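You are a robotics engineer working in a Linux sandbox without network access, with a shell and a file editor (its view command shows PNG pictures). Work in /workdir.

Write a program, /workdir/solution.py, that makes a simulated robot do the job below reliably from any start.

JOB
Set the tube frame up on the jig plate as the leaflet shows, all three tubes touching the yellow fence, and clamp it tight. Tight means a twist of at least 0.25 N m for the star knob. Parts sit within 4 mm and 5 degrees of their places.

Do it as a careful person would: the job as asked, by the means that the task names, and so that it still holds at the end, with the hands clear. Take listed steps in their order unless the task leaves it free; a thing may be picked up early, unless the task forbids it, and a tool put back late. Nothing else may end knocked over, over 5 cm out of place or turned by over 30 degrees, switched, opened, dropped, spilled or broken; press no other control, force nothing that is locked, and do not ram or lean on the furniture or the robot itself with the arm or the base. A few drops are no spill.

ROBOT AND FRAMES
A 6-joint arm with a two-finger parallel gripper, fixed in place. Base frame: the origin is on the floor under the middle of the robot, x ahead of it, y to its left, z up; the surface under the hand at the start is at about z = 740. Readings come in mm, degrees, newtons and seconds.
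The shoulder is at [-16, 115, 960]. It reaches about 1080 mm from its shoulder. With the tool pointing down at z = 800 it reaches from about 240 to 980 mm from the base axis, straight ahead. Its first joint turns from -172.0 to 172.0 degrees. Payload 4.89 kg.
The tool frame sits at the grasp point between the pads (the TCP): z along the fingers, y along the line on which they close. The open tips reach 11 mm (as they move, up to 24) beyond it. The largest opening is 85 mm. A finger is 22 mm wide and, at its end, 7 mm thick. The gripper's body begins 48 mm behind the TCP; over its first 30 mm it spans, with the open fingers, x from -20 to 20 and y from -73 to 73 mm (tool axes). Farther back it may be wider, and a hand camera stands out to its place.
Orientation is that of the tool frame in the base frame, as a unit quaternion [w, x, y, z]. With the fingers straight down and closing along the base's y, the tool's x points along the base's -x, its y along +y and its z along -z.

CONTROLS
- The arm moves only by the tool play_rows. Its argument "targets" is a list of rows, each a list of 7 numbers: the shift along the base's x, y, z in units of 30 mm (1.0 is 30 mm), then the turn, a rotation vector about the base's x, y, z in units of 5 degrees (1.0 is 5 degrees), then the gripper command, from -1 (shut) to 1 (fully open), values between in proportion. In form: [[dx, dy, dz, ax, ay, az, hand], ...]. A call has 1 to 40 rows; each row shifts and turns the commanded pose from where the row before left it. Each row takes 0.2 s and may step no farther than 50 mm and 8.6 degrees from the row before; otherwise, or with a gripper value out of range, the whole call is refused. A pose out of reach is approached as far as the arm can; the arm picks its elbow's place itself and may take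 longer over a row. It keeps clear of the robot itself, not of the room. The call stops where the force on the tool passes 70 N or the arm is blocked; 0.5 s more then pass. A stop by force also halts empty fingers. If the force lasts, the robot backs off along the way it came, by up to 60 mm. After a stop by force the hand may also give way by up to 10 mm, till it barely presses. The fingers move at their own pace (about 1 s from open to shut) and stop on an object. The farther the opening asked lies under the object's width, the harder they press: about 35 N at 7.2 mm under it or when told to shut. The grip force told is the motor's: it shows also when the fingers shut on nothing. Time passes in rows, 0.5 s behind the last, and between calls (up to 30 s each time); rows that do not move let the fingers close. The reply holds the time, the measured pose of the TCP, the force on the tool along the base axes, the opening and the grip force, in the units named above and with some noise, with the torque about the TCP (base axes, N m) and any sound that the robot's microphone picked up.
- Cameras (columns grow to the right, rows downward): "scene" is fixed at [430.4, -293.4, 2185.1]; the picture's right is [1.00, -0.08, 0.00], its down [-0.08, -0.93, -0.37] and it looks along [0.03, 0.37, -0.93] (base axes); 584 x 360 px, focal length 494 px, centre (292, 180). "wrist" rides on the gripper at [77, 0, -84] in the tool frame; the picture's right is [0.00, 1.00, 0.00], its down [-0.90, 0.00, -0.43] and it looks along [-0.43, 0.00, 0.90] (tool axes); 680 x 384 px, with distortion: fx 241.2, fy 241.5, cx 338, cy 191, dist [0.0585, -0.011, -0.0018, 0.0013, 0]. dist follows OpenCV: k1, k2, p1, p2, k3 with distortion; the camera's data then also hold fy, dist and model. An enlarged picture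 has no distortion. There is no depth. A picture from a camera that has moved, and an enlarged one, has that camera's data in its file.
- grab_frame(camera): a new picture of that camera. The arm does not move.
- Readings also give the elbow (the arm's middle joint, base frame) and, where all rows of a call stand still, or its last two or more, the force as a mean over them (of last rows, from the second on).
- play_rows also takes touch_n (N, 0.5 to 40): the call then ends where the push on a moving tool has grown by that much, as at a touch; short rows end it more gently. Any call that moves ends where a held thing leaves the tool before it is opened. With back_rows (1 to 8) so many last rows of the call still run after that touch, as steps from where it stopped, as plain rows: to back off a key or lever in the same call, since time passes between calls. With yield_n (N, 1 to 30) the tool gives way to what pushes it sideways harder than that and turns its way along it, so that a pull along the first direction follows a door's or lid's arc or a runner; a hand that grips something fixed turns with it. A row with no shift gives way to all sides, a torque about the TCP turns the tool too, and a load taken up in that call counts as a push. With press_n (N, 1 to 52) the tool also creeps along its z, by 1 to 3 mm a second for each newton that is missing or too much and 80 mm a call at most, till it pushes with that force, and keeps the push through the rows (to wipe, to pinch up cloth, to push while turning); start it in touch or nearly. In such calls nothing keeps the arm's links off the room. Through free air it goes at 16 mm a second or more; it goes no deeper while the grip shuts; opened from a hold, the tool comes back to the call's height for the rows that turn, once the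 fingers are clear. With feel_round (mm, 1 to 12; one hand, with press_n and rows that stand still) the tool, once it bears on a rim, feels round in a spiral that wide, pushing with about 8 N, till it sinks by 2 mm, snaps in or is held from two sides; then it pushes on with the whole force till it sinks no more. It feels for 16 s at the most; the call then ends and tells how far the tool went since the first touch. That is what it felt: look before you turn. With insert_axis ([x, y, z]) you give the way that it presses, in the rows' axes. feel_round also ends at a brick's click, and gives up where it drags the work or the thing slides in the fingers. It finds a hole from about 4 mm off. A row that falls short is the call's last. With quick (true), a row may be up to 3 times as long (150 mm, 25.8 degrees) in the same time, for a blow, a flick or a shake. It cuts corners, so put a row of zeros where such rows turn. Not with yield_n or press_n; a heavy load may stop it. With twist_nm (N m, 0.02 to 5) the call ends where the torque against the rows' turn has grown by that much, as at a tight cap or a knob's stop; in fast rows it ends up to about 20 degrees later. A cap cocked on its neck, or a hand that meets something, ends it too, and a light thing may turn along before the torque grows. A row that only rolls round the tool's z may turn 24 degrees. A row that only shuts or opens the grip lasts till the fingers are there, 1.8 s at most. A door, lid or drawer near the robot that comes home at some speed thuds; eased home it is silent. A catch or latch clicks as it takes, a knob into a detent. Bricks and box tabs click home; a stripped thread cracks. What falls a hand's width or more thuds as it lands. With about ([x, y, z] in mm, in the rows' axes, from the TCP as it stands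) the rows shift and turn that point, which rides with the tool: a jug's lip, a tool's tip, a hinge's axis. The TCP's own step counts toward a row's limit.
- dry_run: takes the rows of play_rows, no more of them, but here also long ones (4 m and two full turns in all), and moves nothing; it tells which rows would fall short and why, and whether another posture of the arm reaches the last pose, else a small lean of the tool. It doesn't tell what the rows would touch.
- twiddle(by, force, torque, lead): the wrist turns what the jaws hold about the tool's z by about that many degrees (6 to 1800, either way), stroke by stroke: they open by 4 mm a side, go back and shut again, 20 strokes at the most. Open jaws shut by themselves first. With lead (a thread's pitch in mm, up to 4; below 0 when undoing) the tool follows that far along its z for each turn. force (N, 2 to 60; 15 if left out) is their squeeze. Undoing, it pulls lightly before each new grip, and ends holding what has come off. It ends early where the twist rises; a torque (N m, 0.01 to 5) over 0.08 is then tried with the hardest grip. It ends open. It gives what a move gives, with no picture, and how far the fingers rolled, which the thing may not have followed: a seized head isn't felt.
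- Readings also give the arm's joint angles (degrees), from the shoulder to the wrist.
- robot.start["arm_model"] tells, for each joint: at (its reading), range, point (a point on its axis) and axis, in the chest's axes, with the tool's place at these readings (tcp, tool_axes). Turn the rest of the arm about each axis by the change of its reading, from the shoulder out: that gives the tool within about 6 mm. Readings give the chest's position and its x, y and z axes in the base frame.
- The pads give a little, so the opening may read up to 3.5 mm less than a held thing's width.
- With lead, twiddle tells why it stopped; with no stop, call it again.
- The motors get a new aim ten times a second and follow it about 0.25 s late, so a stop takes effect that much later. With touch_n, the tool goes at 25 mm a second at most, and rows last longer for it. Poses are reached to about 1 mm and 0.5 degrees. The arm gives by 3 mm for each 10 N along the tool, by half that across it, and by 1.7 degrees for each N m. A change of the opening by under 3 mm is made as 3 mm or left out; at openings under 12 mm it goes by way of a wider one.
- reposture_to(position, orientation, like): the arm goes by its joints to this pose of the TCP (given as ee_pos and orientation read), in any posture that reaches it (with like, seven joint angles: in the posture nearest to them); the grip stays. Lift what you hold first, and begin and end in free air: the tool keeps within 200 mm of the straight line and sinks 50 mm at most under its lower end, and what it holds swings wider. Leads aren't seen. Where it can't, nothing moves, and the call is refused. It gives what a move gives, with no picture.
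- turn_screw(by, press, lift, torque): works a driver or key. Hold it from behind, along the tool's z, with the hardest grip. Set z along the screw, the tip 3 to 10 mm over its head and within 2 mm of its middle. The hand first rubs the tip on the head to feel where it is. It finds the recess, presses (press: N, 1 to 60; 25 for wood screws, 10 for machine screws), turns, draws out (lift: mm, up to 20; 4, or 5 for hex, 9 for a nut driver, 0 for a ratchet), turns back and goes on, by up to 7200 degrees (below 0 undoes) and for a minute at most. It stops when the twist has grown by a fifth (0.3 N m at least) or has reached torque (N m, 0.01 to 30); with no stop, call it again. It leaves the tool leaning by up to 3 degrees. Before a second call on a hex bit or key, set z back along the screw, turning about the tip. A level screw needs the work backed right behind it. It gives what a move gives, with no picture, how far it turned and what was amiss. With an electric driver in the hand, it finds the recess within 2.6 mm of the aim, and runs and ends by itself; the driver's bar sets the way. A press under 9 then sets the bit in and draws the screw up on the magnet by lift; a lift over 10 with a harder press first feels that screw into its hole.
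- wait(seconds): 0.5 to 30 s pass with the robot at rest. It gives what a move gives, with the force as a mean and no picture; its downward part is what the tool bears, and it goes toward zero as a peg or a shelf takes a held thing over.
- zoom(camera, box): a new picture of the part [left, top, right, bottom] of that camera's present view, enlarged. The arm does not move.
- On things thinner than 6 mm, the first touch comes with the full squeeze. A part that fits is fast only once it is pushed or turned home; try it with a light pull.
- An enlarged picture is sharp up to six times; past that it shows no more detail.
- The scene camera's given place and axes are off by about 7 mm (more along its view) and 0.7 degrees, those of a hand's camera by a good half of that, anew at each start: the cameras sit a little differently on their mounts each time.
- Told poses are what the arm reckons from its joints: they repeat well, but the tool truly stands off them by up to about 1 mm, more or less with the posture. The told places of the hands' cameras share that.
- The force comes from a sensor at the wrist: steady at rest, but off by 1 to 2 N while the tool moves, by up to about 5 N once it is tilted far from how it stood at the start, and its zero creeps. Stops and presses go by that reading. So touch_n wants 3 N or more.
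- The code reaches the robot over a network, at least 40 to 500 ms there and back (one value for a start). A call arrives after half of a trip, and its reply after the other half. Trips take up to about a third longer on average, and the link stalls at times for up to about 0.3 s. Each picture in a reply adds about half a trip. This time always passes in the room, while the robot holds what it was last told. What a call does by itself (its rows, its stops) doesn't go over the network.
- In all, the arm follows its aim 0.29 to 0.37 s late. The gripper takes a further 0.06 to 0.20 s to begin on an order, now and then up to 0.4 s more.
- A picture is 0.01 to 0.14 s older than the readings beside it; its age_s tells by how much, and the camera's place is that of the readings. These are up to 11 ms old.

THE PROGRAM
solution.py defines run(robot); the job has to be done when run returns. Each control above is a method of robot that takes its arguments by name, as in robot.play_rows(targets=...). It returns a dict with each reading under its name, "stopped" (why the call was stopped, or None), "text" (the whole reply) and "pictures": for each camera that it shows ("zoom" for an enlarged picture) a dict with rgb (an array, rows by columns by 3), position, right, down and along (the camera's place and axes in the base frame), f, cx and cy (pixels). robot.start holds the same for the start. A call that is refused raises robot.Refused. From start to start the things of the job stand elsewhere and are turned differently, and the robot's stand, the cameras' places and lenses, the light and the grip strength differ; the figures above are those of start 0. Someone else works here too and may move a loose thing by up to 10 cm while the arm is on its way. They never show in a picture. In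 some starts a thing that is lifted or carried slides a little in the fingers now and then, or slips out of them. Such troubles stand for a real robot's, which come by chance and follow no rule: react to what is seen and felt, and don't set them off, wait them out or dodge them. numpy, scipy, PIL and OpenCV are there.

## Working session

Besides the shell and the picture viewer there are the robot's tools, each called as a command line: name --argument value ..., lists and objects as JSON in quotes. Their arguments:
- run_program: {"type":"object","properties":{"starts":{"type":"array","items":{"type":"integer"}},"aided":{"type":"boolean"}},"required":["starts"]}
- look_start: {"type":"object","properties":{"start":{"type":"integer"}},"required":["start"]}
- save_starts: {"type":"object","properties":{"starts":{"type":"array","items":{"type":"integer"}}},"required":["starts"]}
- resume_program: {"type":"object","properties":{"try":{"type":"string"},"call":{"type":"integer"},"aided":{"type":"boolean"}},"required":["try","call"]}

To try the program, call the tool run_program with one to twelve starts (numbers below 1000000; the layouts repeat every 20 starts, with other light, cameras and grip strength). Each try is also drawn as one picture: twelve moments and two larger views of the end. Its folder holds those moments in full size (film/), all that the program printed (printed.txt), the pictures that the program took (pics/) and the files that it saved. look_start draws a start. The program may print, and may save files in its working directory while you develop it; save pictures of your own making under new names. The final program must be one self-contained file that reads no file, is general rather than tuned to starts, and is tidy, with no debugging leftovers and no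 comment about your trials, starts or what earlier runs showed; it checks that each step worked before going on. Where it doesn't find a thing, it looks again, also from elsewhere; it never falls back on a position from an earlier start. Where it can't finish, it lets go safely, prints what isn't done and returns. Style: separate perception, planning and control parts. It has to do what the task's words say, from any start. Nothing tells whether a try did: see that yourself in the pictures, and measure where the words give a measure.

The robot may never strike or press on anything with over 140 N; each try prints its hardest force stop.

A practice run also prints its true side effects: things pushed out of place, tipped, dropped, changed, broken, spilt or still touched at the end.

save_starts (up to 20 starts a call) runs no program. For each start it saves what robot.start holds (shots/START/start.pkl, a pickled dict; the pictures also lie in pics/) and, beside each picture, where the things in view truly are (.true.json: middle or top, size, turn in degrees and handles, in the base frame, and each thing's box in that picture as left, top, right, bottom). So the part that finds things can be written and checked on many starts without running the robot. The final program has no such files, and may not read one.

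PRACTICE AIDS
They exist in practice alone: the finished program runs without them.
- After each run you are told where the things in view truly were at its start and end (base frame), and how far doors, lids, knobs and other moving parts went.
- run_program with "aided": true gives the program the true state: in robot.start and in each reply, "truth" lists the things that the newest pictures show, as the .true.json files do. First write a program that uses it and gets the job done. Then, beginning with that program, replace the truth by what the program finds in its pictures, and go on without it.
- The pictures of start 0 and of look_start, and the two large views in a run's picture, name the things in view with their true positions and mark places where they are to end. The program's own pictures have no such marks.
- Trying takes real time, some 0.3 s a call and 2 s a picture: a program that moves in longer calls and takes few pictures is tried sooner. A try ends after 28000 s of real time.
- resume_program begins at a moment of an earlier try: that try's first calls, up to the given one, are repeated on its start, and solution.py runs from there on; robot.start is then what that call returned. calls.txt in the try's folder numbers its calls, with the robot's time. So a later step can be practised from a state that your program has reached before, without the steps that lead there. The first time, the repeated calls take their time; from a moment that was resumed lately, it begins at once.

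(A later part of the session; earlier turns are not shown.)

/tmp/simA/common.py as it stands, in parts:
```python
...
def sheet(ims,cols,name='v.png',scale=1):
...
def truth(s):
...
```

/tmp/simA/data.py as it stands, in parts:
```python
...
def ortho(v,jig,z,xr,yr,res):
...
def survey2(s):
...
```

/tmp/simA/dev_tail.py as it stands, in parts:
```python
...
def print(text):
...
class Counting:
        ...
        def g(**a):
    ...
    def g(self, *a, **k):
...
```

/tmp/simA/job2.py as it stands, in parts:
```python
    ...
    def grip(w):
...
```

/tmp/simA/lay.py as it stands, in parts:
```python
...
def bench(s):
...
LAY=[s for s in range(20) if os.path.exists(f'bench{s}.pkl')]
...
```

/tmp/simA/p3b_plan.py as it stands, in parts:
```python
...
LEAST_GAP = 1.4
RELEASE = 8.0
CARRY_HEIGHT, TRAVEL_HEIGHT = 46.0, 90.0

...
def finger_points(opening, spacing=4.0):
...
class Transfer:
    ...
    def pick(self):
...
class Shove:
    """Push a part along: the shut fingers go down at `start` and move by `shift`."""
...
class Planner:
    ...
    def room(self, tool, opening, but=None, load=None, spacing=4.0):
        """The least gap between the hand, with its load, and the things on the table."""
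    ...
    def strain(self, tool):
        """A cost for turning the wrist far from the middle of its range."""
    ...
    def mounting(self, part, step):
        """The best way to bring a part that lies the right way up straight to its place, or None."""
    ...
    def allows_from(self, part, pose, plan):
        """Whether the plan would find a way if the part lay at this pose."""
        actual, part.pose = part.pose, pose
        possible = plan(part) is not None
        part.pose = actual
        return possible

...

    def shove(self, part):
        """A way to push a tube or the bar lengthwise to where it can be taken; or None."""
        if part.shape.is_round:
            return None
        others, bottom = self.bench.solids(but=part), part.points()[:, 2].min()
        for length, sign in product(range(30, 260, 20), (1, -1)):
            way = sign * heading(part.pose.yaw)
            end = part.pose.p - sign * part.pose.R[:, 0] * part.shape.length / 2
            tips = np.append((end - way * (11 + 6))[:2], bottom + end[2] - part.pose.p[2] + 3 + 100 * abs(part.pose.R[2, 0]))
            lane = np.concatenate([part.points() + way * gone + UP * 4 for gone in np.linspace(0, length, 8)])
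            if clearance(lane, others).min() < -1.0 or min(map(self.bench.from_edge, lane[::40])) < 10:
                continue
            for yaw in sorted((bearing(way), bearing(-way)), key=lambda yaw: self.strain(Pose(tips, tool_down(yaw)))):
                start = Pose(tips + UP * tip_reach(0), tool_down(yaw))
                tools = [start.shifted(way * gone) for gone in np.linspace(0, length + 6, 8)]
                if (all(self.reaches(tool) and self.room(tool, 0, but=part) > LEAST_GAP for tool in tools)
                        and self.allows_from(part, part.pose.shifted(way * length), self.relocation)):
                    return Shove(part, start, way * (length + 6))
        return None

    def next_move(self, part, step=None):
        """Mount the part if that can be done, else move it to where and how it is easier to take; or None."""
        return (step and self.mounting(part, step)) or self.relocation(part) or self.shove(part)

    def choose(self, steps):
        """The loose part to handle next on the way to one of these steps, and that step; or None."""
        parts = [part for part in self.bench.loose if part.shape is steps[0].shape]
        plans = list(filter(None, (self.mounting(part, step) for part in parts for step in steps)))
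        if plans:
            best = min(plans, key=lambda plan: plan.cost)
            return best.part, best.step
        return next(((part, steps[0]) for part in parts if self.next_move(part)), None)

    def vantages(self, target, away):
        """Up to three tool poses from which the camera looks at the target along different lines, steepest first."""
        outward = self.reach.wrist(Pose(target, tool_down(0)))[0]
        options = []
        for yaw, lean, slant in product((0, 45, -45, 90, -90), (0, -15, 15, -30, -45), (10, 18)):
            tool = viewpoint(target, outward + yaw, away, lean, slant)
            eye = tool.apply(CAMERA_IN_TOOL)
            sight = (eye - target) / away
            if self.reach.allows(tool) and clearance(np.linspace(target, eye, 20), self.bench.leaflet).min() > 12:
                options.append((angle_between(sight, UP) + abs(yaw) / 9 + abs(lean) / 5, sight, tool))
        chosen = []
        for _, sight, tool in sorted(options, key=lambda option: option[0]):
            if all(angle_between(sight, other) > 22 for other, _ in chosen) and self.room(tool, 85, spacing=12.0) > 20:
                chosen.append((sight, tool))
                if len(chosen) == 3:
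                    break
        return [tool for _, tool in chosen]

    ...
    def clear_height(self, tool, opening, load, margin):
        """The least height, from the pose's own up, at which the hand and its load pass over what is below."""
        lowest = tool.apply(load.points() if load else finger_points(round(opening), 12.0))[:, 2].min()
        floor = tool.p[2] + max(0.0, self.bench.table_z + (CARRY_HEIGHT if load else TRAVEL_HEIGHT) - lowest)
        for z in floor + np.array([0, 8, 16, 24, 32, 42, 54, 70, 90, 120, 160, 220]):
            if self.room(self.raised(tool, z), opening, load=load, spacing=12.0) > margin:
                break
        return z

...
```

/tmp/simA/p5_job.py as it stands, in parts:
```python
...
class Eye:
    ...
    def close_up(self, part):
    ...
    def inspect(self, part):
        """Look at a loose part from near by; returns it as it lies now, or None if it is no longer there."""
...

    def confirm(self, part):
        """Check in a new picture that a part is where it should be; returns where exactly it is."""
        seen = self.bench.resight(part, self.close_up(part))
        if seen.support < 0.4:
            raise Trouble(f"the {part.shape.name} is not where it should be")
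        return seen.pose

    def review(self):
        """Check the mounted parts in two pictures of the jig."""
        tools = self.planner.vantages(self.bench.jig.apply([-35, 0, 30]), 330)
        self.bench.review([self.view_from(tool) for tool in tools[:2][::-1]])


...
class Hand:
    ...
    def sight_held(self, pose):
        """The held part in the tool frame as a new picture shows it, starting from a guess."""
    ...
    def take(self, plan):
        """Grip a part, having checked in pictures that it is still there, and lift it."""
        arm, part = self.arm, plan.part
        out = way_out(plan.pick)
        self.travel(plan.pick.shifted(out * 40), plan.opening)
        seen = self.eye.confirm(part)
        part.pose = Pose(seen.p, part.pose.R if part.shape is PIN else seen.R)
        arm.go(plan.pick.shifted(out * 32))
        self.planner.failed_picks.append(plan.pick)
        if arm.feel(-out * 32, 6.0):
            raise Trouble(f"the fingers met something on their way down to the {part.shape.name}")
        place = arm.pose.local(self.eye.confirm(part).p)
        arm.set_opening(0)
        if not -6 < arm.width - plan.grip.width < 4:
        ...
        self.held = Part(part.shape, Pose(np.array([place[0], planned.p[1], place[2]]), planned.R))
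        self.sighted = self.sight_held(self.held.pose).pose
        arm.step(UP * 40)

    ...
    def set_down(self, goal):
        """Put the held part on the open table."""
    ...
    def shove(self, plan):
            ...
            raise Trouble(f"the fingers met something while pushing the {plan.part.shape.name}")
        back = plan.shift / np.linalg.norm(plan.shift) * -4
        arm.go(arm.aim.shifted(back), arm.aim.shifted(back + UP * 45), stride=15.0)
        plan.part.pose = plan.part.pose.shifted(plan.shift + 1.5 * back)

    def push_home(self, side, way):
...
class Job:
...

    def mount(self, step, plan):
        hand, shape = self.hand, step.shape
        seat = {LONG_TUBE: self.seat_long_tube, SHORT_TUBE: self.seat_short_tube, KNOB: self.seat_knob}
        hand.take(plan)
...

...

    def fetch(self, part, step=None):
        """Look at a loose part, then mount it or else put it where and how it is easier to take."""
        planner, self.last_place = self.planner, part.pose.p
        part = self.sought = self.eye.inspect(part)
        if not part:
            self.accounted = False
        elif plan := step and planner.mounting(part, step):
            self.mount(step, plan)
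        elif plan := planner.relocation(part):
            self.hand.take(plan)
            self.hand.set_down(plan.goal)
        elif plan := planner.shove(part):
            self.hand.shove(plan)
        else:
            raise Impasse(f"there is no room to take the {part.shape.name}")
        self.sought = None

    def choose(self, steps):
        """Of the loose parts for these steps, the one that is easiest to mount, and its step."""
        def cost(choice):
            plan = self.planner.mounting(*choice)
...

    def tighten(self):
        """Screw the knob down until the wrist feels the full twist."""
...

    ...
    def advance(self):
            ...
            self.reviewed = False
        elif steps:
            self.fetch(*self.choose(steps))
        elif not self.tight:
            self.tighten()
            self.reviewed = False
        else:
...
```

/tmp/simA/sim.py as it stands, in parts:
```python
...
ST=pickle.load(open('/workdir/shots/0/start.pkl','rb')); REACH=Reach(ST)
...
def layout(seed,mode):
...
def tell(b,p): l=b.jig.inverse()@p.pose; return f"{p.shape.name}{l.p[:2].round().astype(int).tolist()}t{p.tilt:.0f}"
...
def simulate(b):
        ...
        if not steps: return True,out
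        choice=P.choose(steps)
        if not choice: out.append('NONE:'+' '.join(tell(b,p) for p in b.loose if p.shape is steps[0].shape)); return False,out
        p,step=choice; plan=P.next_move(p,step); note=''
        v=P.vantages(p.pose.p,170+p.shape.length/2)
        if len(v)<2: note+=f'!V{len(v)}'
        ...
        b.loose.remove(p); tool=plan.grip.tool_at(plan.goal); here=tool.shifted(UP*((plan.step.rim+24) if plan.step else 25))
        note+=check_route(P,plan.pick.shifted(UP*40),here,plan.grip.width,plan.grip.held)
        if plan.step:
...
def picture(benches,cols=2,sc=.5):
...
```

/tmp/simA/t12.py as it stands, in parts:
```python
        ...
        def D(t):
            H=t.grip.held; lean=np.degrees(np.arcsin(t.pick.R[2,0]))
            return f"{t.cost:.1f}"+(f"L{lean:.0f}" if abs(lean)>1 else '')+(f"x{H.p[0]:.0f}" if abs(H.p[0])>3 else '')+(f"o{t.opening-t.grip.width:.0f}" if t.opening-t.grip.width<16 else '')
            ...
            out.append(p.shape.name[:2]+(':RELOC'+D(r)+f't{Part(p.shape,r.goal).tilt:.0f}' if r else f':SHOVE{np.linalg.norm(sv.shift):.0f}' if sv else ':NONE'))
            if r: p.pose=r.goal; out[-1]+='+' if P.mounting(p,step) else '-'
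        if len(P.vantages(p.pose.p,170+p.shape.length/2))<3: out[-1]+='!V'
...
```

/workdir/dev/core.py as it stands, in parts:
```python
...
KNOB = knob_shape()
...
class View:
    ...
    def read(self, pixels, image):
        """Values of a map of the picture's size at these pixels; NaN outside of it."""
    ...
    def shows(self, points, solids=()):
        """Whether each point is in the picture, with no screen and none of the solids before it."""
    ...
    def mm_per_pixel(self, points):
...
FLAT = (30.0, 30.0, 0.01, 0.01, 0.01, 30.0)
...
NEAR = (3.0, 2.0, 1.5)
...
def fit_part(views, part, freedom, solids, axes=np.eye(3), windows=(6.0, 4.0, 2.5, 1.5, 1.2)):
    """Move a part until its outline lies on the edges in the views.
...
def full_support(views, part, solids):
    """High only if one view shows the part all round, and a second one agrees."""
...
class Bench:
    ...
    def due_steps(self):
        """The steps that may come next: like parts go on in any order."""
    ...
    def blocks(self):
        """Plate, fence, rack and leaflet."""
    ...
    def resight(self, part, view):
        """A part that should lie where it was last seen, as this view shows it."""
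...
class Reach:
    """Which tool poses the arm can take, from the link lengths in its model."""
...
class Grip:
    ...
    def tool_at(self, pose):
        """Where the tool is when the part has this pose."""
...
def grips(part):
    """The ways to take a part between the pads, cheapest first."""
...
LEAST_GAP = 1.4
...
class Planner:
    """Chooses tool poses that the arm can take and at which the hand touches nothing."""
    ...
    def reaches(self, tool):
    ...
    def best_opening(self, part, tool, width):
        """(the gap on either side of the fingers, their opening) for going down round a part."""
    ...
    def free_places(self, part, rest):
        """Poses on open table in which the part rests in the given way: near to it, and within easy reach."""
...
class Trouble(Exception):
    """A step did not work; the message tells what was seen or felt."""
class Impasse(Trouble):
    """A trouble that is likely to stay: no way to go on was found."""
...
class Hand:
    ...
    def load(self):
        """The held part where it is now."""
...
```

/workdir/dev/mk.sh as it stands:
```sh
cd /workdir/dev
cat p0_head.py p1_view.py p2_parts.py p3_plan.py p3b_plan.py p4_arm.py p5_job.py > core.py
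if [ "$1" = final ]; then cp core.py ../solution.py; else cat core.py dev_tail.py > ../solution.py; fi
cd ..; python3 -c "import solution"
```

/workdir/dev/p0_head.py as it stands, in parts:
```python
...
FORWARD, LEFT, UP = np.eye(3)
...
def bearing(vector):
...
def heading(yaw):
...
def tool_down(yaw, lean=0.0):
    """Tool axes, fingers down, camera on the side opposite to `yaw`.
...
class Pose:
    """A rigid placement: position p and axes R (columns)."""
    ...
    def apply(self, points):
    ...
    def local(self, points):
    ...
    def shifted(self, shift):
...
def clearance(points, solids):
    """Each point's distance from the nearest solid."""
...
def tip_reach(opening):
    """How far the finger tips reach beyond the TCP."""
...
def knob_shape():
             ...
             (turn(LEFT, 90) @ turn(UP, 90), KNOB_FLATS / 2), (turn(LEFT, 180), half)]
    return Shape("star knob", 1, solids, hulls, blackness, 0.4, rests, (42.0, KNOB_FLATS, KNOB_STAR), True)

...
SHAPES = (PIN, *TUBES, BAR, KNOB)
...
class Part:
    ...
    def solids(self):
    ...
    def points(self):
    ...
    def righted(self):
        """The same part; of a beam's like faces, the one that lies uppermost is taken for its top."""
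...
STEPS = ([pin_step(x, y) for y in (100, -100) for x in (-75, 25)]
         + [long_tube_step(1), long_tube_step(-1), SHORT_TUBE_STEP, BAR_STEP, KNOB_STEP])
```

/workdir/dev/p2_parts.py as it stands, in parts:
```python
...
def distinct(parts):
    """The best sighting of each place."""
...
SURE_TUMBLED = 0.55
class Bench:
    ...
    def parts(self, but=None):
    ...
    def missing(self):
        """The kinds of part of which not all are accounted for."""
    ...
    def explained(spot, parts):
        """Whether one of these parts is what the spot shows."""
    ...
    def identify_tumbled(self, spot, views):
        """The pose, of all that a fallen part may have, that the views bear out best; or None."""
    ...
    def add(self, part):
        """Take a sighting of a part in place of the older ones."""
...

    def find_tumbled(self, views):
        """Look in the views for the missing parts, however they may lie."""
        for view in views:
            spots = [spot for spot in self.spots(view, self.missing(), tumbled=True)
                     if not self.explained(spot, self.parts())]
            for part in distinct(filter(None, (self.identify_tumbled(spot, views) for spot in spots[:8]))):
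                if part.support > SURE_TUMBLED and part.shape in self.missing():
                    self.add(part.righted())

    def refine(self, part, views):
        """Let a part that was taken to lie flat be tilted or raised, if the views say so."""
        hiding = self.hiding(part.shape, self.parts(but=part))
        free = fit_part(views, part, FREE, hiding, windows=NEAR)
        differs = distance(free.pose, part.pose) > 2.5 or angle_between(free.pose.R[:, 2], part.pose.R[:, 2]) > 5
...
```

View /workdir/v.png

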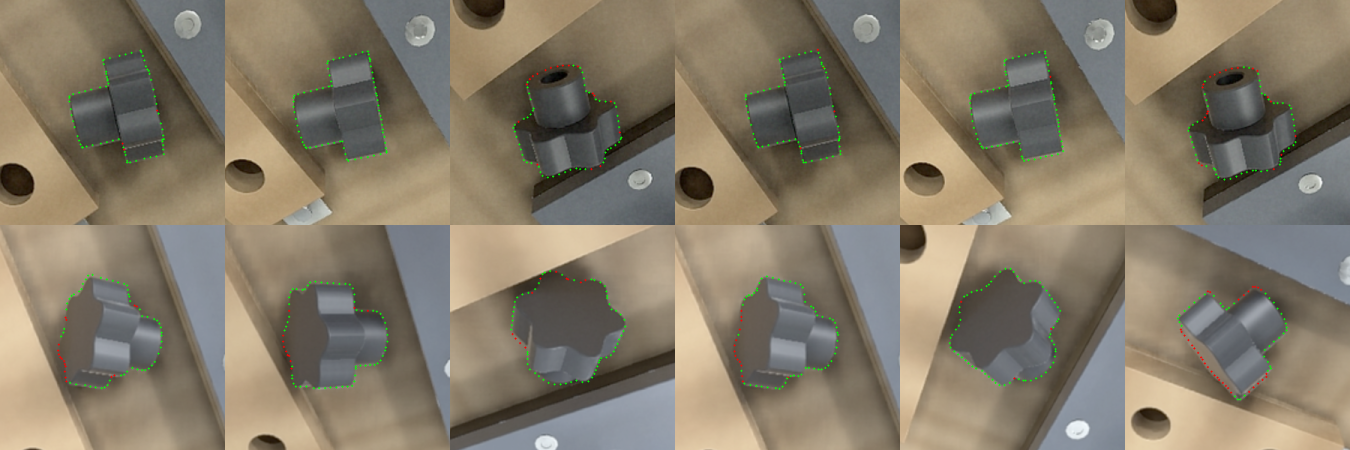

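```bash
cd /workdir/dev && export OMP_NUM_THREADS=1 OPENBLAS_NUM_THREADS=1 && python3 - <<'E'
def between(f, a, b, new):
    s=open(f).read(); i=s.index(a); j=s.index(b,i); open(f,'w').write(s[:i]+new+s[j:])
between('p2_parts.py','''    def find_tumbled(self''','''    def refine(self''','''    def find_tumbled(self, views):
        """Look in the views for the missing parts, however they may lie."""
        fits = []
        for view in views:
            sure = distinct(part for part in fits if part.support > 0.75)
            shapes = [shape for shape in SHAPES if sum(part.shape is shape for part in self.parts() + sure) < shape.count]
            spots = [spot for spot in self.spots(view, shapes, tumbled=True) if not self.explained(spot, self.parts() + sure)]
            fits += filter(None, (self.identify_tumbled(spot, views) for spot in spots[:8]))
        for part in distinct(fits):
            if part.support > SURE_TUMBLED and part.shape in self.missing():
                self.add(part.righted())

''')
E
sh mk.sh; cat t8.py; cat /tmp/simA/s1.txt | wc -l; grep -E 'FAIL|!|Error' /tmp/simA/s1.txt | cut -c1-200
```

```text
from data import *
import time,sys
for s in map(int,sys.argv[1:]):
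    jig,vs=survey2(s)
    b=Bench(jig); b.table=find_table(vs,jig); L=find_leaflet(vs,jig)
    if L is not None: b.leaflet=[x.placed(L) for x in leaflet_solids()]
    t=time.time(); weak=b.update(vs[7:]); ps=b.loose; t2=time.time()-t
    pickle.dump(b,open(f'bench{s%20}.pkl','wb'))
    out=[]
    T=[t for t in truth(s%20) if t['name'] in NAMES]
    for p in ps:
        c=[t for t in T if NAMES[t['name']] is p.shape]; e=99
        if c: t=min(c,key=lambda t:np.linalg.norm(t['centre'][:2]-p.pose.p[:2])); e=np.linalg.norm(t['centre'][:2]-p.pose.p[:2])
        out.append(f"{p.shape.name[:2] if p.shape is not PIN else 'p'}{p.support*100:.0f}"+('' if p.pose.R[2,2]>.9 else f'(R{p.pose.R[2,2]:.0f})')+(f'NEW{jig.local(p.pose.p).round()[:2].astype(int)}' if e>15 else '')+(f'e{e:.0f}' if 3<e<=15 else ''))
        if e<15: T.remove(t)
    print(s,f'{t2:.0f}s',' '.join(out),*[('MISS',t['name'][:6],jig.local(t['centre'])[:2].round().tolist()) for t in T],'weak',[(p.shape.name[:4],round(p.support,2)) for p in weak[:2]],[x.name for x in b.missing()],flush=True)
42
1 36 FAIL 25s move:stop pin[428, -48]t90>t90 move:stop pin[-201, -57]t90>t0 move:stop pin[320, -100]t90>t0 NONE:clamp bar[429, 145]t0
```

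```bash
cd /workdir/dev && export OMP_NUM_THREADS=1 OPENBLAS_NUM_THREADS=1 && sed -i "/pickle.dump(b,open/d" t8.py && ls -d ../runs/01[23]_start* | sed 's/.*start//' | tr '\n' ' ' && timeout 570 python3 t8.py $(ls -d ../runs/01[23]_start* | sed 's/.*start//' | sort -un | tr '\n' ' ') 2>&1 | cut -c1-170
```

```text
20 21 22 23 24 25 26 27 28 29 30 31 32 33 34 35 36 37 38 39 20 19s p98 p97 lo97 p97 p96 cl93 lo93 sh92 st86 weak [('star', 0.46), ('star', 0.45)] []
21 18s lo97 lo96 p96 st84 p84 p83 sh82 cl81 ('MISS', 'stop p', [196.0, -125.0]) weak [('stop', 0.66), ('long', 0.39)] ['stop pin']
22 18s p97 p96 p95 lo95 lo93 cl91 sh89 p84 ('MISS', 'star k', [266.0, 28.0]) weak [('star', 0.7), ('star', 0.43)] ['star knob']
23 23s cl98 p95 p94 lo94 sh91 lo91 p84 p80 st79 weak [('star', 0.43), ('star', 0.39)] []
24 17s lo97 p96 p96 p95 lo95 p94 cl93 sh91 st72 weak [('star', 0.41), ('long', 0.39)] []
25 17s p96 sh95 p94 lo93 lo93 p83 p81(R-0)e7 cl80 st80(R-1) weak [('long', 0.38), ('star', 0.36)] []
Traceback (most recent call last):
  File "/workdir/dev/t8.py", line 4, in <module>
    jig,vs=survey2(s)
           ~~~~~~~^^^
  File "/workdir/dev/data.py", line 21, in survey2
    c=pickle.load(open(d+'/cal2.pkl','rb'))
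                  ~~~~^^^^^^^^^^^^^^^^^^^^
FileNotFoundError: [Errno 2] No such file or directory: '/workdir/runs/012_start26/cal2.pkl'
```

```bash
cd /workdir/dev && export OMP_NUM_THREADS=1 OPENBLAS_NUM_THREADS=1 && cat > t15.py <<'E'
from data import *
from lay import bench
import core
T={'old':lambda r,g,b:-g-1.5*np.abs(r-.9*b),'new':blackness,'mid':lambda r,g,b:-g-1.5*np.abs(r-.9*b)*np.sqrt(g.mean()/(g+10)),
   'lin':lambda r,g,b:-.5*g-2*np.abs(r-.9*b),'n2':lambda r,g,b:-.8*g-2*np.abs(r-.9*b)*g.mean()/(g+60)*1.4}
res={k:[] for k in T}
for s in [20,21,22,23,24,25,27,28,29,30,31,32,33,34,35,36,37,38,39]:
    jig,vs=survey2(s); b=bench(s%20); k=[p for p in b.loose if p.shape is KNOB][0]; vs=[v for v in vs[7:] if v.shows(k.pose.p[None],b.blocks())[0]]
    vs=sorted(vs,key=lambda v:v.mm_per_pixel(k.pose.p))[:4]; hid=b.blocks()
    for n,t in T.items():
        KNOB.tint=t; row=[]
        for sh in (0,.2,.4,.6):
            KNOB.shrinkage=sh; p=fit_part(vs,k,FLAT,hid,windows=NEAR); row.append(full_support(vs,p,hid))
        res[n].append(row)
for n in T: print(n,np.mean(res[n],0).round(2),np.min(res[n],0).round(2))
E
python3 t15.py
```

```text
old [0.8  0.86 0.87 0.85] [0.64 0.73 0.68 0.63]
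new [0.55 0.64 0.72 0.78] [0.31 0.38 0.47 0.57]
mid [0.75 0.83 0.87 0.87] [0.54 0.67 0.69 0.68]
lin [0.79 0.85 0.88 0.86] [0.65 0.72 0.7  0.7 ]
n2 [0.65 0.75 0.81 0.85] [0.42 0.56 0.65 0.71]
```

```bash
cd /workdir/dev && export OMP_NUM_THREADS=1 OPENBLAS_NUM_THREADS=1 && for t in "-0.5 * green - 2.0 * np.abs(red - 0.9 * blue)" "-green - 1.5 * np.abs(red - 0.9 * blue) * np.sqrt(green.mean() \/ (green + 10))" "-0.5 * green - 1.7 * np.abs(red - 0.9 * blue) * np.sqrt(green.mean() \/ (green + 10))"; do sed -i "/^def blackness/{n;s/.*/    return $t/}" p0_head.py; sed -i 's/blackness, 0.4,/blackness, 0.5,/' p0_head.py; sh mk.sh; echo "$t"; python3 t14.py 020_start4/tumbled_546 020_start4/tumbled_630 020_start9/tumbled_436 020_start9/tumbled_472 | grep -v spots | awk '{printf "%s/%s ", $1,$2} END {print ""}'; done
```

```text
-0.5 * green - 2.0 * np.abs(red - 0.9 * blue)
0.48/5 0.46/133 0.78/90 0.53/78 0.44/39 0.77/89 0.25/70 0.35/66 0.67/64 0.68/65 0.36/64 
-green - 1.5 * np.abs(red - 0.9 * blue) * np.sqrt(green.mean() \/ (green + 10))
0.64/82 0.44/111 0.73/90 0.52/78 0.45/8 0.71/89 0.29/75 0.38/93 0.65/64 0.67/64 0.37/63 
-0.5 * green - 1.7 * np.abs(red - 0.9 * blue) * np.sqrt(green.mean() \/ (green + 10))
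0.48/5 0.42/133 0.81/90 0.8/90 0.79/90 0.82/89 0.22/69 0.69/63 0.69/64 0.7/66 0.33/63 
```

```bash
cd /workdir/dev && export OMP_NUM_THREADS=1 OPENBLAS_NUM_THREADS=1 && sed -i "s/^T={.*/T={'new':blackness,/; s/^   'lin'.*/}/; s/for sh in (0,.2,.4,.6)/for sh in (.4,.5,.6,.7,.8,.9)/" t15.py && python3 t15.py
```

```text
new [0.83 0.85 0.86 0.86 0.85 0.83] [0.68 0.7  0.69 0.7  0.67 0.64]
```

```bash
cd /workdir/dev && export OMP_NUM_THREADS=1 OPENBLAS_NUM_THREADS=1 && sed -i 's/blackness, 0.5,/blackness, 0.6,/' p0_head.py && python3 - <<'E'
def sub(f, a, b):
    s=open(f).read(); assert s.count(a)==1, (f,a,s.count(a)); open(f,'w').write(s.replace(a,b))
def between(f, a, b, new):
    s=open(f).read(); i=s.index(a); j=s.index(b,i); open(f,'w').write(s[:i]+new+s[j:])
f='p5_job.py'
between(f,'    def fetch(self, part, step=None):','    def tighten(self):','''    def fetch(self, part, step=None):
        """Look at a loose part, then mount it or else put it where and how it is easier to take."""
        self.last_place = part.pose.p
        self.sought = self.eye.inspect(part)
        if not self.sought:
            self.accounted = False
            return
        plan = self.planner.next_move(self.sought, step)
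        if not plan:
            raise Impasse(f"there is no room to take the {part.shape.name}")
        if isinstance(plan, Shove):
            self.hand.shove(plan)
        elif plan.step:
            self.mount(plan)
        else:
            self.hand.take(plan)
            self.hand.set_down(plan.goal)
        self.sought = None

''')
sub(f,'''    def mount(self, step, plan):
        hand, shape = self.hand, step.shape
''','''    def mount(self, plan):
        hand, step, shape = self.hand, plan.step, plan.part.shape
''')
sub(f,'''        elif steps:
            self.fetch(*self.choose(steps))
''','''        elif steps:
            if not any(part.shape is steps[0].shape for part in bench.loose):
                raise Impasse(f"no {steps[0].shape.name} is to be seen")
            self.fetch(*self.planner.choose(steps))
''')
between(f,'    def confirm(self, part):','    def review(self):','''    def resight(self, part):
        """Where exactly a part is, if a new picture shows it where it should be; else None."""
        seen = self.bench.resight(part, self.close_up(part))
        return seen.pose if seen.support > 0.45 * part.support else None

    def confirm(self, part):
        pose = self.resight(part)
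        if not pose:
            raise Trouble(f"the {part.shape.name} is not where it should be")
        return pose

''')
sub(f,"place = arm.pose.local(self.eye.confirm(part).p)","place = arm.pose.local((self.eye.resight(part) or part.pose).p)")
f='p3b_plan.py'
between(f,'    def choose(self, steps):','    def vantages(self','''    def choose(self, steps):
        """The loose part to handle next on the way to one of these steps, and the step that it is for."""
        parts = [part for part in self.bench.loose if part.shape is steps[0].shape]
        plans = list(filter(None, (self.mounting(part, step) for part in parts for step in steps)))
        if plans:
            best = min(plans, key=lambda plan: plan.cost)
            return best.part, best.step
        neighbours = sorted((other for other in self.bench.loose if other not in parts),
                            key=lambda other: min(clearance(part.points(), other.solids()).min() for part in parts))
        movable = next((part for part in parts if self.next_move(part)), None)
        for other in neighbours[:2] * (not movable):
            if self.is_in_the_way(other, parts) and self.next_move(other):
                return other, None
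        return movable or parts[0], steps[0]

    def is_in_the_way(self, other, parts):
        """Whether one of these parts could be moved if the other were not there."""
        self.bench.loose.remove(other)
        possible = any(self.next_move(part) for part in parts)
        self.bench.loose.append(other)
        return possible

''')
sub('sim.py','''        choice=P.choose(steps)
        if not choice: out''','''        p,step=P.choose(steps); plan=P.next_move(p,step); note=''
        if not plan: out''')
sub('sim.py','''        p,step=choice; plan=P.next_move(p,step); note=''
''','')
E
sh mk.sh; wc -l /tmp/simA/s?.txt; grep -hE 'FAIL|!|Error' /tmp/simA/s?.txt | cut -c1-200
```

```text
59 /tmp/simA/s1.txt
1 36 FAIL 25s move:stop pin[428, -48]t90>t90 move:stop pin[-201, -57]t90>t0 move:stop pin[320, -100]t90>t0 NONE:clamp bar[429, 145]t0
1 75 FAIL 10s NONE:star knob[283, 261]t180
1 85 ok 18s stop pin[218, 316]t0!V1 move:stop pin[301, 33]t90>t0 move:star knob[461, -154]t180>t90 move:star knob[380, -100]t90>t0
```

```bash
cd /workdir/dev && export OMP_NUM_THREADS=1 OPENBLAS_NUM_THREADS=1 && cat > simv.py <<'E'
from sim import *
picture([(a,layout(int(a.split('_')[1]),int(a.split('_')[0]))) for a in sys.argv[1:]],2,.55)
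E
python3 simv.py 1_36 1_75 1_85; (timeout 1500 python3 t13.py '020_start[0125]/tumbled_*' '020_start1[246]/tumbled_*' '020_start8/tumbled_*' '021*/tumbled_*' > t13.txt 2>&1 &)
```

```text
(no output)
```

View /workdir/v.png

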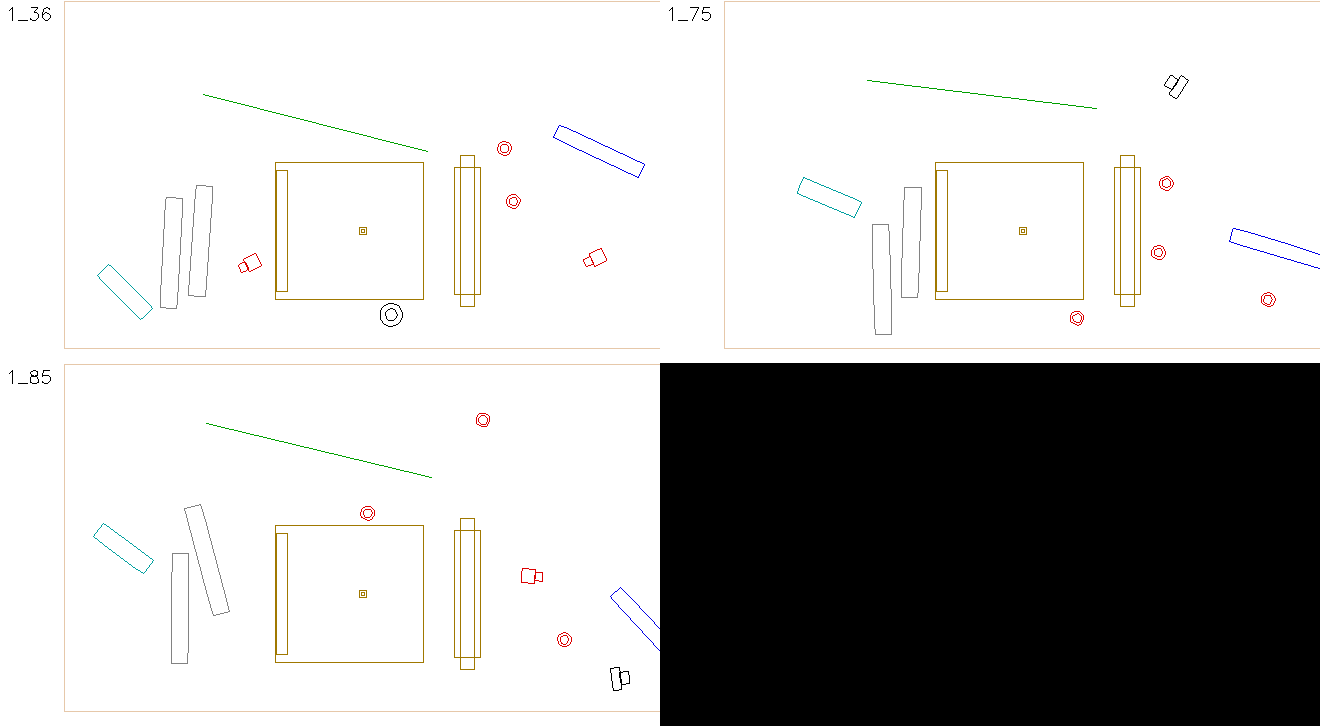

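```bash
cd /workdir/dev && export OMP_NUM_THREADS=1 OPENBLAS_NUM_THREADS=1 && cat > why.py <<'E'
from sim import *
from collections import Counter
for a in sys.argv[1:]:
    b=pickle.load(open(f'/tmp/fail_{a}.pkl','rb')); fix=lambda p:setattr(p,'shape',[x for x in SHAPES if x.name==p.shape.name][0])
    for p in b.parts(): fix(p)
    b.mounted={[s for s in STEPS if np.allclose(s.place.p,k.place.p)][0]:p for k,p in b.mounted.items()}
    P=Planner(b,REACH); st=b.due_steps()[0]
    for p in [p for p in b.loose if p.shape is st.shape]:
        c=Counter()
        for g in grips(p):
            t=g.tool_at(p.pose)
            c['reach' if not P.reaches(t) else 'room' if P.best_opening(p,t,g.width)[0]<=LEAST_GAP else 'goal']+=1
        print(a,tell(b,p),'dist',np.hypot(*(p.pose.p-REACH.shoulder)[:2]).round(),dict(c),'places',len(list(P.free_places(p,p.shape.rests[0]))),'now',type(P.next_move(p,st)).__name__)
if len(sys.argv)==1:
    for sh in SHAPES: print(sh.name,sorted([round(np.hypot(*(p.pose.p-Reach(pickle.load(open(f'/workdir/shots/{s}/start.pkl','rb'))).shoulder)[:2])) for s in LAY for p in bench(s).loose if p.shape is sh])[-5:])
    for z in (755,770,800): print(z,[max(d for d in range(700,1100,2) if Planner.reaches(Planner(None,REACH),Pose(np.append(REACH.shoulder[:2]+[d,0],z),tool_down(0,l)))) for l in (0,-12,-24,-45)])
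E
python3 why.py 1_36 1_75; python3 why.py
```

```text
1_36 clamp bar[429, 145]t0 dist 928.0 {'reach': 416} places 182 now NoneType
1_75 star knob[283, 261]t180 dist 995.0 {'reach': 80, 'room': 16} places 32 now NoneType
stop pin [901, 905, 923, 961, 994]
long tube [773, 778, 783, 795, 856]
short tube [801, 812, 854, 868, 887]
clamp bar [852, 861, 865, 894, 910]
star knob [810, 844, 855, 863, 903]
755 [912, 960, 1002, 1048]
770 [910, 960, 1002, 1050]
800 [908, 958, 1002, 1052]
```

```bash
cd /workdir/dev && python3 - <<'E'
from sim import *
print(vars(REACH)); m=ST['arm_model']
for k in m: print(k, np.round(m[k],2).tolist())
E
grep -l dry_run /workdir/runs/*/calls.txt | head; cat t13.txt | cut -c1-150
```

```text
{'shoulder': array([6.000e+01, 1.200e-02, 9.597e+02]), 'arm_length': 816.9899458739583, 'side_offset': 133.95085987188995, 'wrist_length': 100.02805082302591, 'hand_length': 241.99454342729564}
at [33.4, 12.64, 0.0, 82.12, 94.82, 90.0, 33.38]
range [[-170.0, 170.0], [-95.0, 112.0], [0.0, 0.0], [2.0, 164.0], [-66.0, 273.0], [-170.0, 170.0], [-175.0, 175.0]]
point [[60.0, 0.0, 0.0], [-16.0, 115.2, 0.0], [-16.0, 115.2, 0.0], [133.8, 57.0, 414.7], [459.9, 272.1, 382.1], [390.0, 378.1, 382.1], [473.6, 433.2, 282.2]]
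axis [[0.0, 0.0, 1.0], [-0.55, 0.83, 0.0], [0.0, 0.0, 0.0], [-0.55, 0.83, 0.0], [0.55, -0.83, 0.0], [-0.83, -0.55, -0.0], [0.0, 0.0, -1.0]]
0_start1/035 2s stop pi s0.93 t7/8 d0 | unseen clamp b[132, 62, -17]t0
0_start1/112 2s stop pi s0.94 t8/8 d1 
0_start1/404 2s clamp b s0.79 t2/0 d0 
0_start1/438 1s clamp b s0.94 t1/0 d0 
_start2/1016 0s | unseen stop pi[38, -318, -751]t90
_start2/1034 0s | unseen stop pi[38, -318, -751]t90
_start2/1052 0s | unseen stop pi[38, -318, -751]t90
_start2/1072 0s | unseen stop pi[38, -318, -751]t90
_start2/1090 0s | unseen stop pi[38, -318, -751]t90
_start2/1108 0s | unseen stop pi[38, -318, -751]t90
_start2/1126 1s | unseen stop pi[38, -318, -751]t90
_start2/1132 0s | unseen stop pi[38, -318, -751]t90
_start2/1150 0s | unseen stop pi[38, -318, -751]t90
_start2/1168 0s | unseen stop pi[38, -318, -751]t90
_start2/1190 0s | unseen stop pi[38, -318, -751]t90
_start2/1208 0s | unseen stop pi[38, -318, -751]t90
_start2/1226 0s | unseen stop pi[38, -318, -751]t90
_start2/1246 0s | unseen stop pi[38, -318, -751]t90
_start2/1264 0s | unseen stop pi[38, -318, -751]t90
_start2/1282 0s | unseen stop pi[38, -318, -751]t90
_start2/1304 0s | unseen stop pi[38, -318, -751]t90
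_start2/1322 0s | unseen stop pi[38, -318, -751]t90
_start2/1340 0s | unseen stop pi[38, -318, -751]t90
_start2/1360 0s | unseen stop pi[38, -318, -751]t90
_start2/1378 0s | unseen stop pi[38, -318, -751]t90
_start2/1396 0s | unseen stop pi[38, -318, -751]t90
_start2/1418 0s | unseen stop pi[38, -318, -751]t90
_start2/1436 0s | unseen stop pi[38, -318, -751]t90
_start2/1454 0s | unseen stop pi[38, -318, -751]t90
_start2/1474 0s | unseen stop pi[38, -318, -751]t90
_start2/1492 0s | unseen stop pi[38, -318, -751]t90
_start2/1510 0s | unseen stop pi[38, -318, -751]t90
0_start2/152 0s | unseen stop pi[38, -318, -751]t90
_start2/1532 0s | unseen stop pi[38, -318, -751]t90
_start2/1550 0s | unseen stop pi[38, -318, -751]t90
_start2/1568 0s | unseen stop pi[38, -318, -751]t90
_start2/1588 0s | unseen stop pi[38, -318, -751]t90
_start2/1606 0s | unseen stop pi[38, -318, -751]t90
_start2/1624 0s | unseen stop pi[38, -318, -751]t90
0_start2/170 0s | unseen stop pi[38, -318, -751]t90
0_start2/188 0s | unseen stop pi[38, -318, -751]t90
0_start2/210 0s | unseen stop pi[38, -318, -751]t90
0_start2/228 0s | unseen stop pi[38, -318, -751]t90
0_start2/246 0s | unseen stop pi[38, -318, -751]t90
0_start2/264 0s | unseen stop pi[38, -318, -751]t90
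0_start2/270 0s | unseen stop pi[38, -318, -751]t90
0_start2/288 0s | unseen stop pi[38, -318, -751]t90
0_start2/306 0s | unseen stop pi[38, -318, -751]t90
0_start2/328 0s | unseen stop pi[38, -318, -751]t90
0_start2/346 0s | unseen stop pi[38, -318, -751]t90
0_start2/364 0s | unseen stop pi[38, -318, -751]t90
0_start2/384 0s | unseen stop pi[38, -318, -751]t90
0_start2/402 0s | unseen stop pi[38, -318, -751]t90
0_start2/420 0s | unseen stop pi[38, -318, -751]t90
0_start2/442 0s | unseen stop pi[38, -318, -751]t90
0_start2/460 0s | unseen stop pi[38, -318, -751]t90
0_start2/478 0s | unseen stop pi[38, -318, -751]t90
0_start2/498 0s | unseen stop pi[38, -318, -751]t90
0_start2/516 0s | unseen stop pi[38, -318, -751]t90
0_start2/534 0s | unseen stop pi[38, -318, -751]t90
0_start2/556 0s | unseen stop pi[38, -318, -751]t90
0_start2/574 0s | unseen stop pi[38, -318, -751]t90
0_start2/592 0s | unseen stop pi[38, -318, -751]t90
0_start2/612 0s | unseen stop pi[38, -318, -751]t90
0_start2/630 0s | unseen stop pi[38, -318, -751]t90
0_start2/648 0s | unseen stop pi[38, -318, -751]t90
0_start2/670 0s | unseen stop pi[38, -318, -751]t90
0_start2/688 0s | unseen stop pi[38, -318, -751]t90
0_start2/706 0s | unseen stop pi[38, -318, -751]t90
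0_start2/724 3s | unseen stop pi[38, -318, -751]t90
0_start2/730 0s | unseen stop pi[38, -318, -751]t90
0_start2/748 0s | unseen stop pi[38, -318, -751]t90
0_start2/766 0s | unseen stop pi[38, -318, -751]t90
0_start2/788 0s | unseen stop pi[38, -318, -751]t90
0_start2/806 0s | unseen stop pi[38, -318, -751]t90
0_start2/824 0s | unseen stop pi[38, -318, -751]t90
0_start2/844 0s | unseen stop pi[38, -318, -751]t90
0_start2/862 0s | unseen stop pi[38, -318, -751]t90
0_start2/880 0s | unseen stop pi[38, -318, -751]t90
0_start2/902 0s | unseen stop pi[38, -318, -751]t90
0_start2/920 0s | unseen stop pi[38, -318, -751]t90
0_start2/938 0s | unseen stop pi[38, -318, -751]t90
0_start2/958 0s | unseen stop pi[38, -318, -751]t90
0_start2/976 0s | unseen stop pi[38, -318, -751]t90
0_start2/994 0s | unseen stop pi[38, -318, -751]t90
0_start5/289 2s clamp b s0.96 t0/0 d1 
0_start5/323 2s clamp b s0.65 t0/0 d1 
0_start5/341 5s clamp b s0.71 t9/0 d1 
_start41/035 2s stop pi s0.89 t172 FALSE 
_start41/089 2s stop pi s0.91 t7 FALSE Traceback (most recent call last):
  File "<stdin>", line 3, in <module>
    return _wrapfunc(a, 'round', decimals=decimals, out=out)
    return _wrapit(obj, method, *args, **kwds)
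    result = getattr(arr, method)(*args, **kwds)
numpy._core._exceptions._UFuncOutputCastingError: Cannot cast ufunc 'multiply' output from dtype('float64') to dtype('bool') with casting rule 'same_kind'
```

```bash
cd /workdir/dev && python3 - <<'E'
from common import *
ims=[]
for s in (0,3,7,9,14,16,11,18):
    im=load(f'/workdir/shots/{s}/pics/000_scene.png')['rgb']; ims.append(im[:260,150:])
    print(s,[(t['name'],t['centre']) for t in truth(s) if t['name'] not in ('stop pin','long square tube','short square tube','clamp bar','star knob')])
sheet(ims,4,'/workdir/v.png',.8)
E
```

```text
0 [('leaflet', [785.0, 515.0, 873.0])]
3 []
7 []
9 []
14 []
16 []
11 [('leaflet', [608.0, 655.0, 873.0])]
18 []
```

View /workdir/v.png

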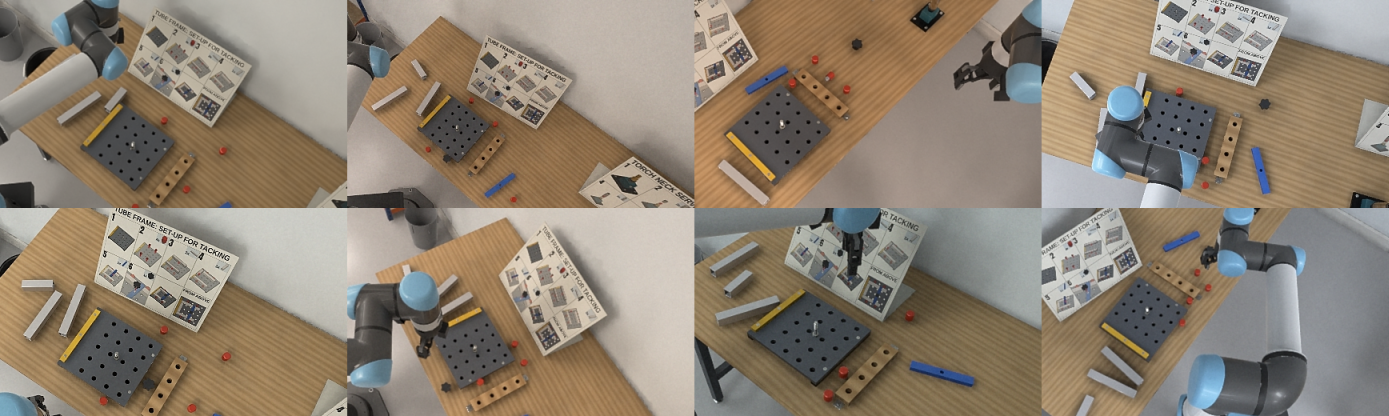

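```bash
cd /workdir/dev && export OMP_NUM_THREADS=1 && python3 - <<'E'
from data import *
ims=[]
for s in (23,29,34,36,27,31):
    jig,vs=survey2(s); row=[]
    for v in vs[7:9]:
        o=np.nan_to_num(ortho(v,jig,-24,(300,900),(-260,420),2.5)).astype(np.uint8).copy()
        for x in (500,600,700): cv2.line(o,(int((x-300)/2.5),0),(int((x-300)/2.5),300),(0,0,255),1)
        cv2.line(o,(0,168),(300,168),(0,0,255),1); ims.append(o)
sheet(ims,6,'/workdir/v.png',.9)
E
```

```text
(no output)
```

View /workdir/v.png

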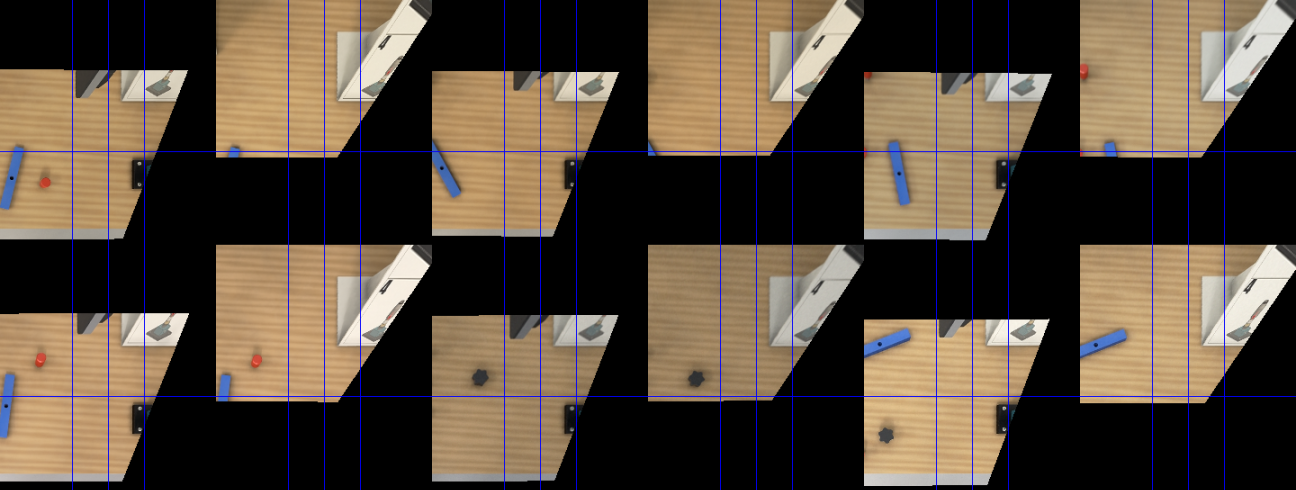

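```bash
cd /workdir/dev && export OMP_NUM_THREADS=1 OPENBLAS_NUM_THREADS=1 && python3 - <<'E'
def sub(f, a, b):
    s=open(f).read(); assert s.count(a)==1, (f,a,s.count(a)); open(f,'w').write(s.replace(a,b))
def between(f, a, b, new):
    s=open(f).read(); i=s.index(a); j=s.index(b,i); open(f,'w').write(s[:i]+new+s[j:])
f='p3b_plan.py'
between(f,'    def shove(self, part):','    def next_move(self','''    def can_take(self, part):
        picks = ((grip.tool_at(part.pose), grip.width) for grip in grips(part))
        return any(self.reaches(tool) and self.best_opening(part, tool, width)[0] > 3 for tool, width in picks)

    def behind(self, part, way):
        """Poses of the shut fingers from which they can push a part this way: upright, or reaching over it."""
        points, fingers = part.points(), finger_points(0)
        rear = points[points @ way < np.min(points @ way) + 2]
        low = np.append(rear.mean(axis=0)[:2], rear[:, 2].min() + 3)
        for lean, side in product((0, 20, 35), (1, -1)):
            axes = tool_down(bearing(side * way), side * lean)
            tool = Pose(low - UP * np.min(fingers @ axes[2]) - way * (axes[:, 2] @ way) * tip_reach(0), axes)
            while clearance(tool.apply(fingers), part.solids()).min() < SHOVE_GAP:
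                tool = tool.shifted(-way)
            yield tool

    def shove(self, part):
        """A way to push a tube or the bar, lengthwise or sideways, to where it can be taken; or None."""
        if part.shape.is_round:
            return None
        others = self.bench.solids(but=part)
        for length, swing in product(range(30, 260, 20), (0, 180, 90, 270)):
            way = heading(part.pose.yaw + swing)
            lane = np.concatenate([part.points() + way * gone + UP * 4 for gone in np.linspace(0, length, 8)])
            if clearance(lane, others).min() < -1.0 or min(map(self.bench.from_edge, lane[::40])) < 10:
                continue
            for start in sorted(self.behind(part, way), key=lambda tool: self.strain(tool) + 10 * tool.R[2, 2]):
                tools = [start.shifted(way * gone) for gone in np.linspace(0, length + SHOVE_GAP, 8)]
                if all(self.reaches(tool) and self.room(tool, 0, but=part) > LEAST_GAP for tool in tools):
                    if self.allows_from(part, part.pose.shifted(way * length), self.can_take):
                        return Shove(part, start, way * (length + SHOVE_GAP))
                    break
        return None

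''')
sub(f,"        possible = plan(part) is not None\n","        possible = bool(plan(part))\n")
sub(f,"        possible = any(self.next_move(part) for part in parts)\n","        possible = any(self.can_take(part) or self.shove(part) for part in parts)\n")
sub(f,"RELEASE = 8.0\n","RELEASE, SHOVE_GAP = 8.0, 6.0\n")
sub(f,"CARRY_HEIGHT, TRAVEL_HEIGHT = 46.0, 90.0","ROUND_CARRY_HEIGHT, CARRY_HEIGHT, TRAVEL_HEIGHT = 38.0, 46.0, 90.0")
sub(f,"        floor = tool.p[2] + max(0.0, self.bench.table_z + (CARRY_HEIGHT if load else TRAVEL_HEIGHT) - lowest)\n",
"""        height = TRAVEL_HEIGHT if not load else ROUND_CARRY_HEIGHT if load.shape.is_round else CARRY_HEIGHT
        floor = tool.p[2] + max(0.0, self.bench.table_z + height - lowest)
""")
sub('p5_job.py',"        plan.part.pose = plan.part.pose.shifted(plan.shift + 1.5 * back)\n","        plan.part.pose = plan.part.pose.shifted(plan.shift + back)\n")
sub('p5_job.py',"        back = plan.shift / np.linalg.norm(plan.shift) * -4\n","        back = plan.shift / np.linalg.norm(plan.shift) * -SHOVE_GAP\n")
sub('p5_job.py',"""        self.sighted = self.sight_held(self.held.pose).pose
        arm.step(UP * 40)""","""        self.sighted = self.sight_held(self.held.pose).pose
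        arm.step(UP * 36)""")
sub('sim.py',"plan.pick.shifted(UP*40),here","plan.pick.shifted(UP*36),here")
E
sh mk.sh; python3 why.py 1_36; sed -i 's/P.mounting(p,step) else/P.mounting(p,step) else/; s/H=t.grip.held;/H=t.grip.held.pose;/' t12.py; python3 t12.py 1 9; wc -l /tmp/simA/s?.txt; grep -hE 'FAIL|!|Error' /tmp/simA/s?.txt | cut -c1-200
```

```text
1_36 clamp bar[429, 145]t0 dist 928.0 {'reach': 416} places 182 now Shove
1 3s st0.1 st0.0 st0.6o11 none lo0.4 lo0.4 sh1.6 cl:SHOVE36 st0.1
9 6s st0.0 st0.1 st0.1 st1.6 lo0.5 lo:RELOC3.4x75t0+ sh1.7 cl0.4 st0.1
65 /tmp/simA/s1.txt
1 36 FAIL 25s move:stop pin[428, -48]t90>t90 move:stop pin[-201, -57]t90>t0 move:stop pin[320, -100]t90>t0 NONE:clamp bar[429, 145]t0
1 75 FAIL 10s NONE:star knob[283, 261]t180
1 85 ok 18s stop pin[218, 316]t0!V1 move:stop pin[301, 33]t90>t0 move:star knob[461, -154]t180>t90 move:star knob[380, -100]t90>t0
```

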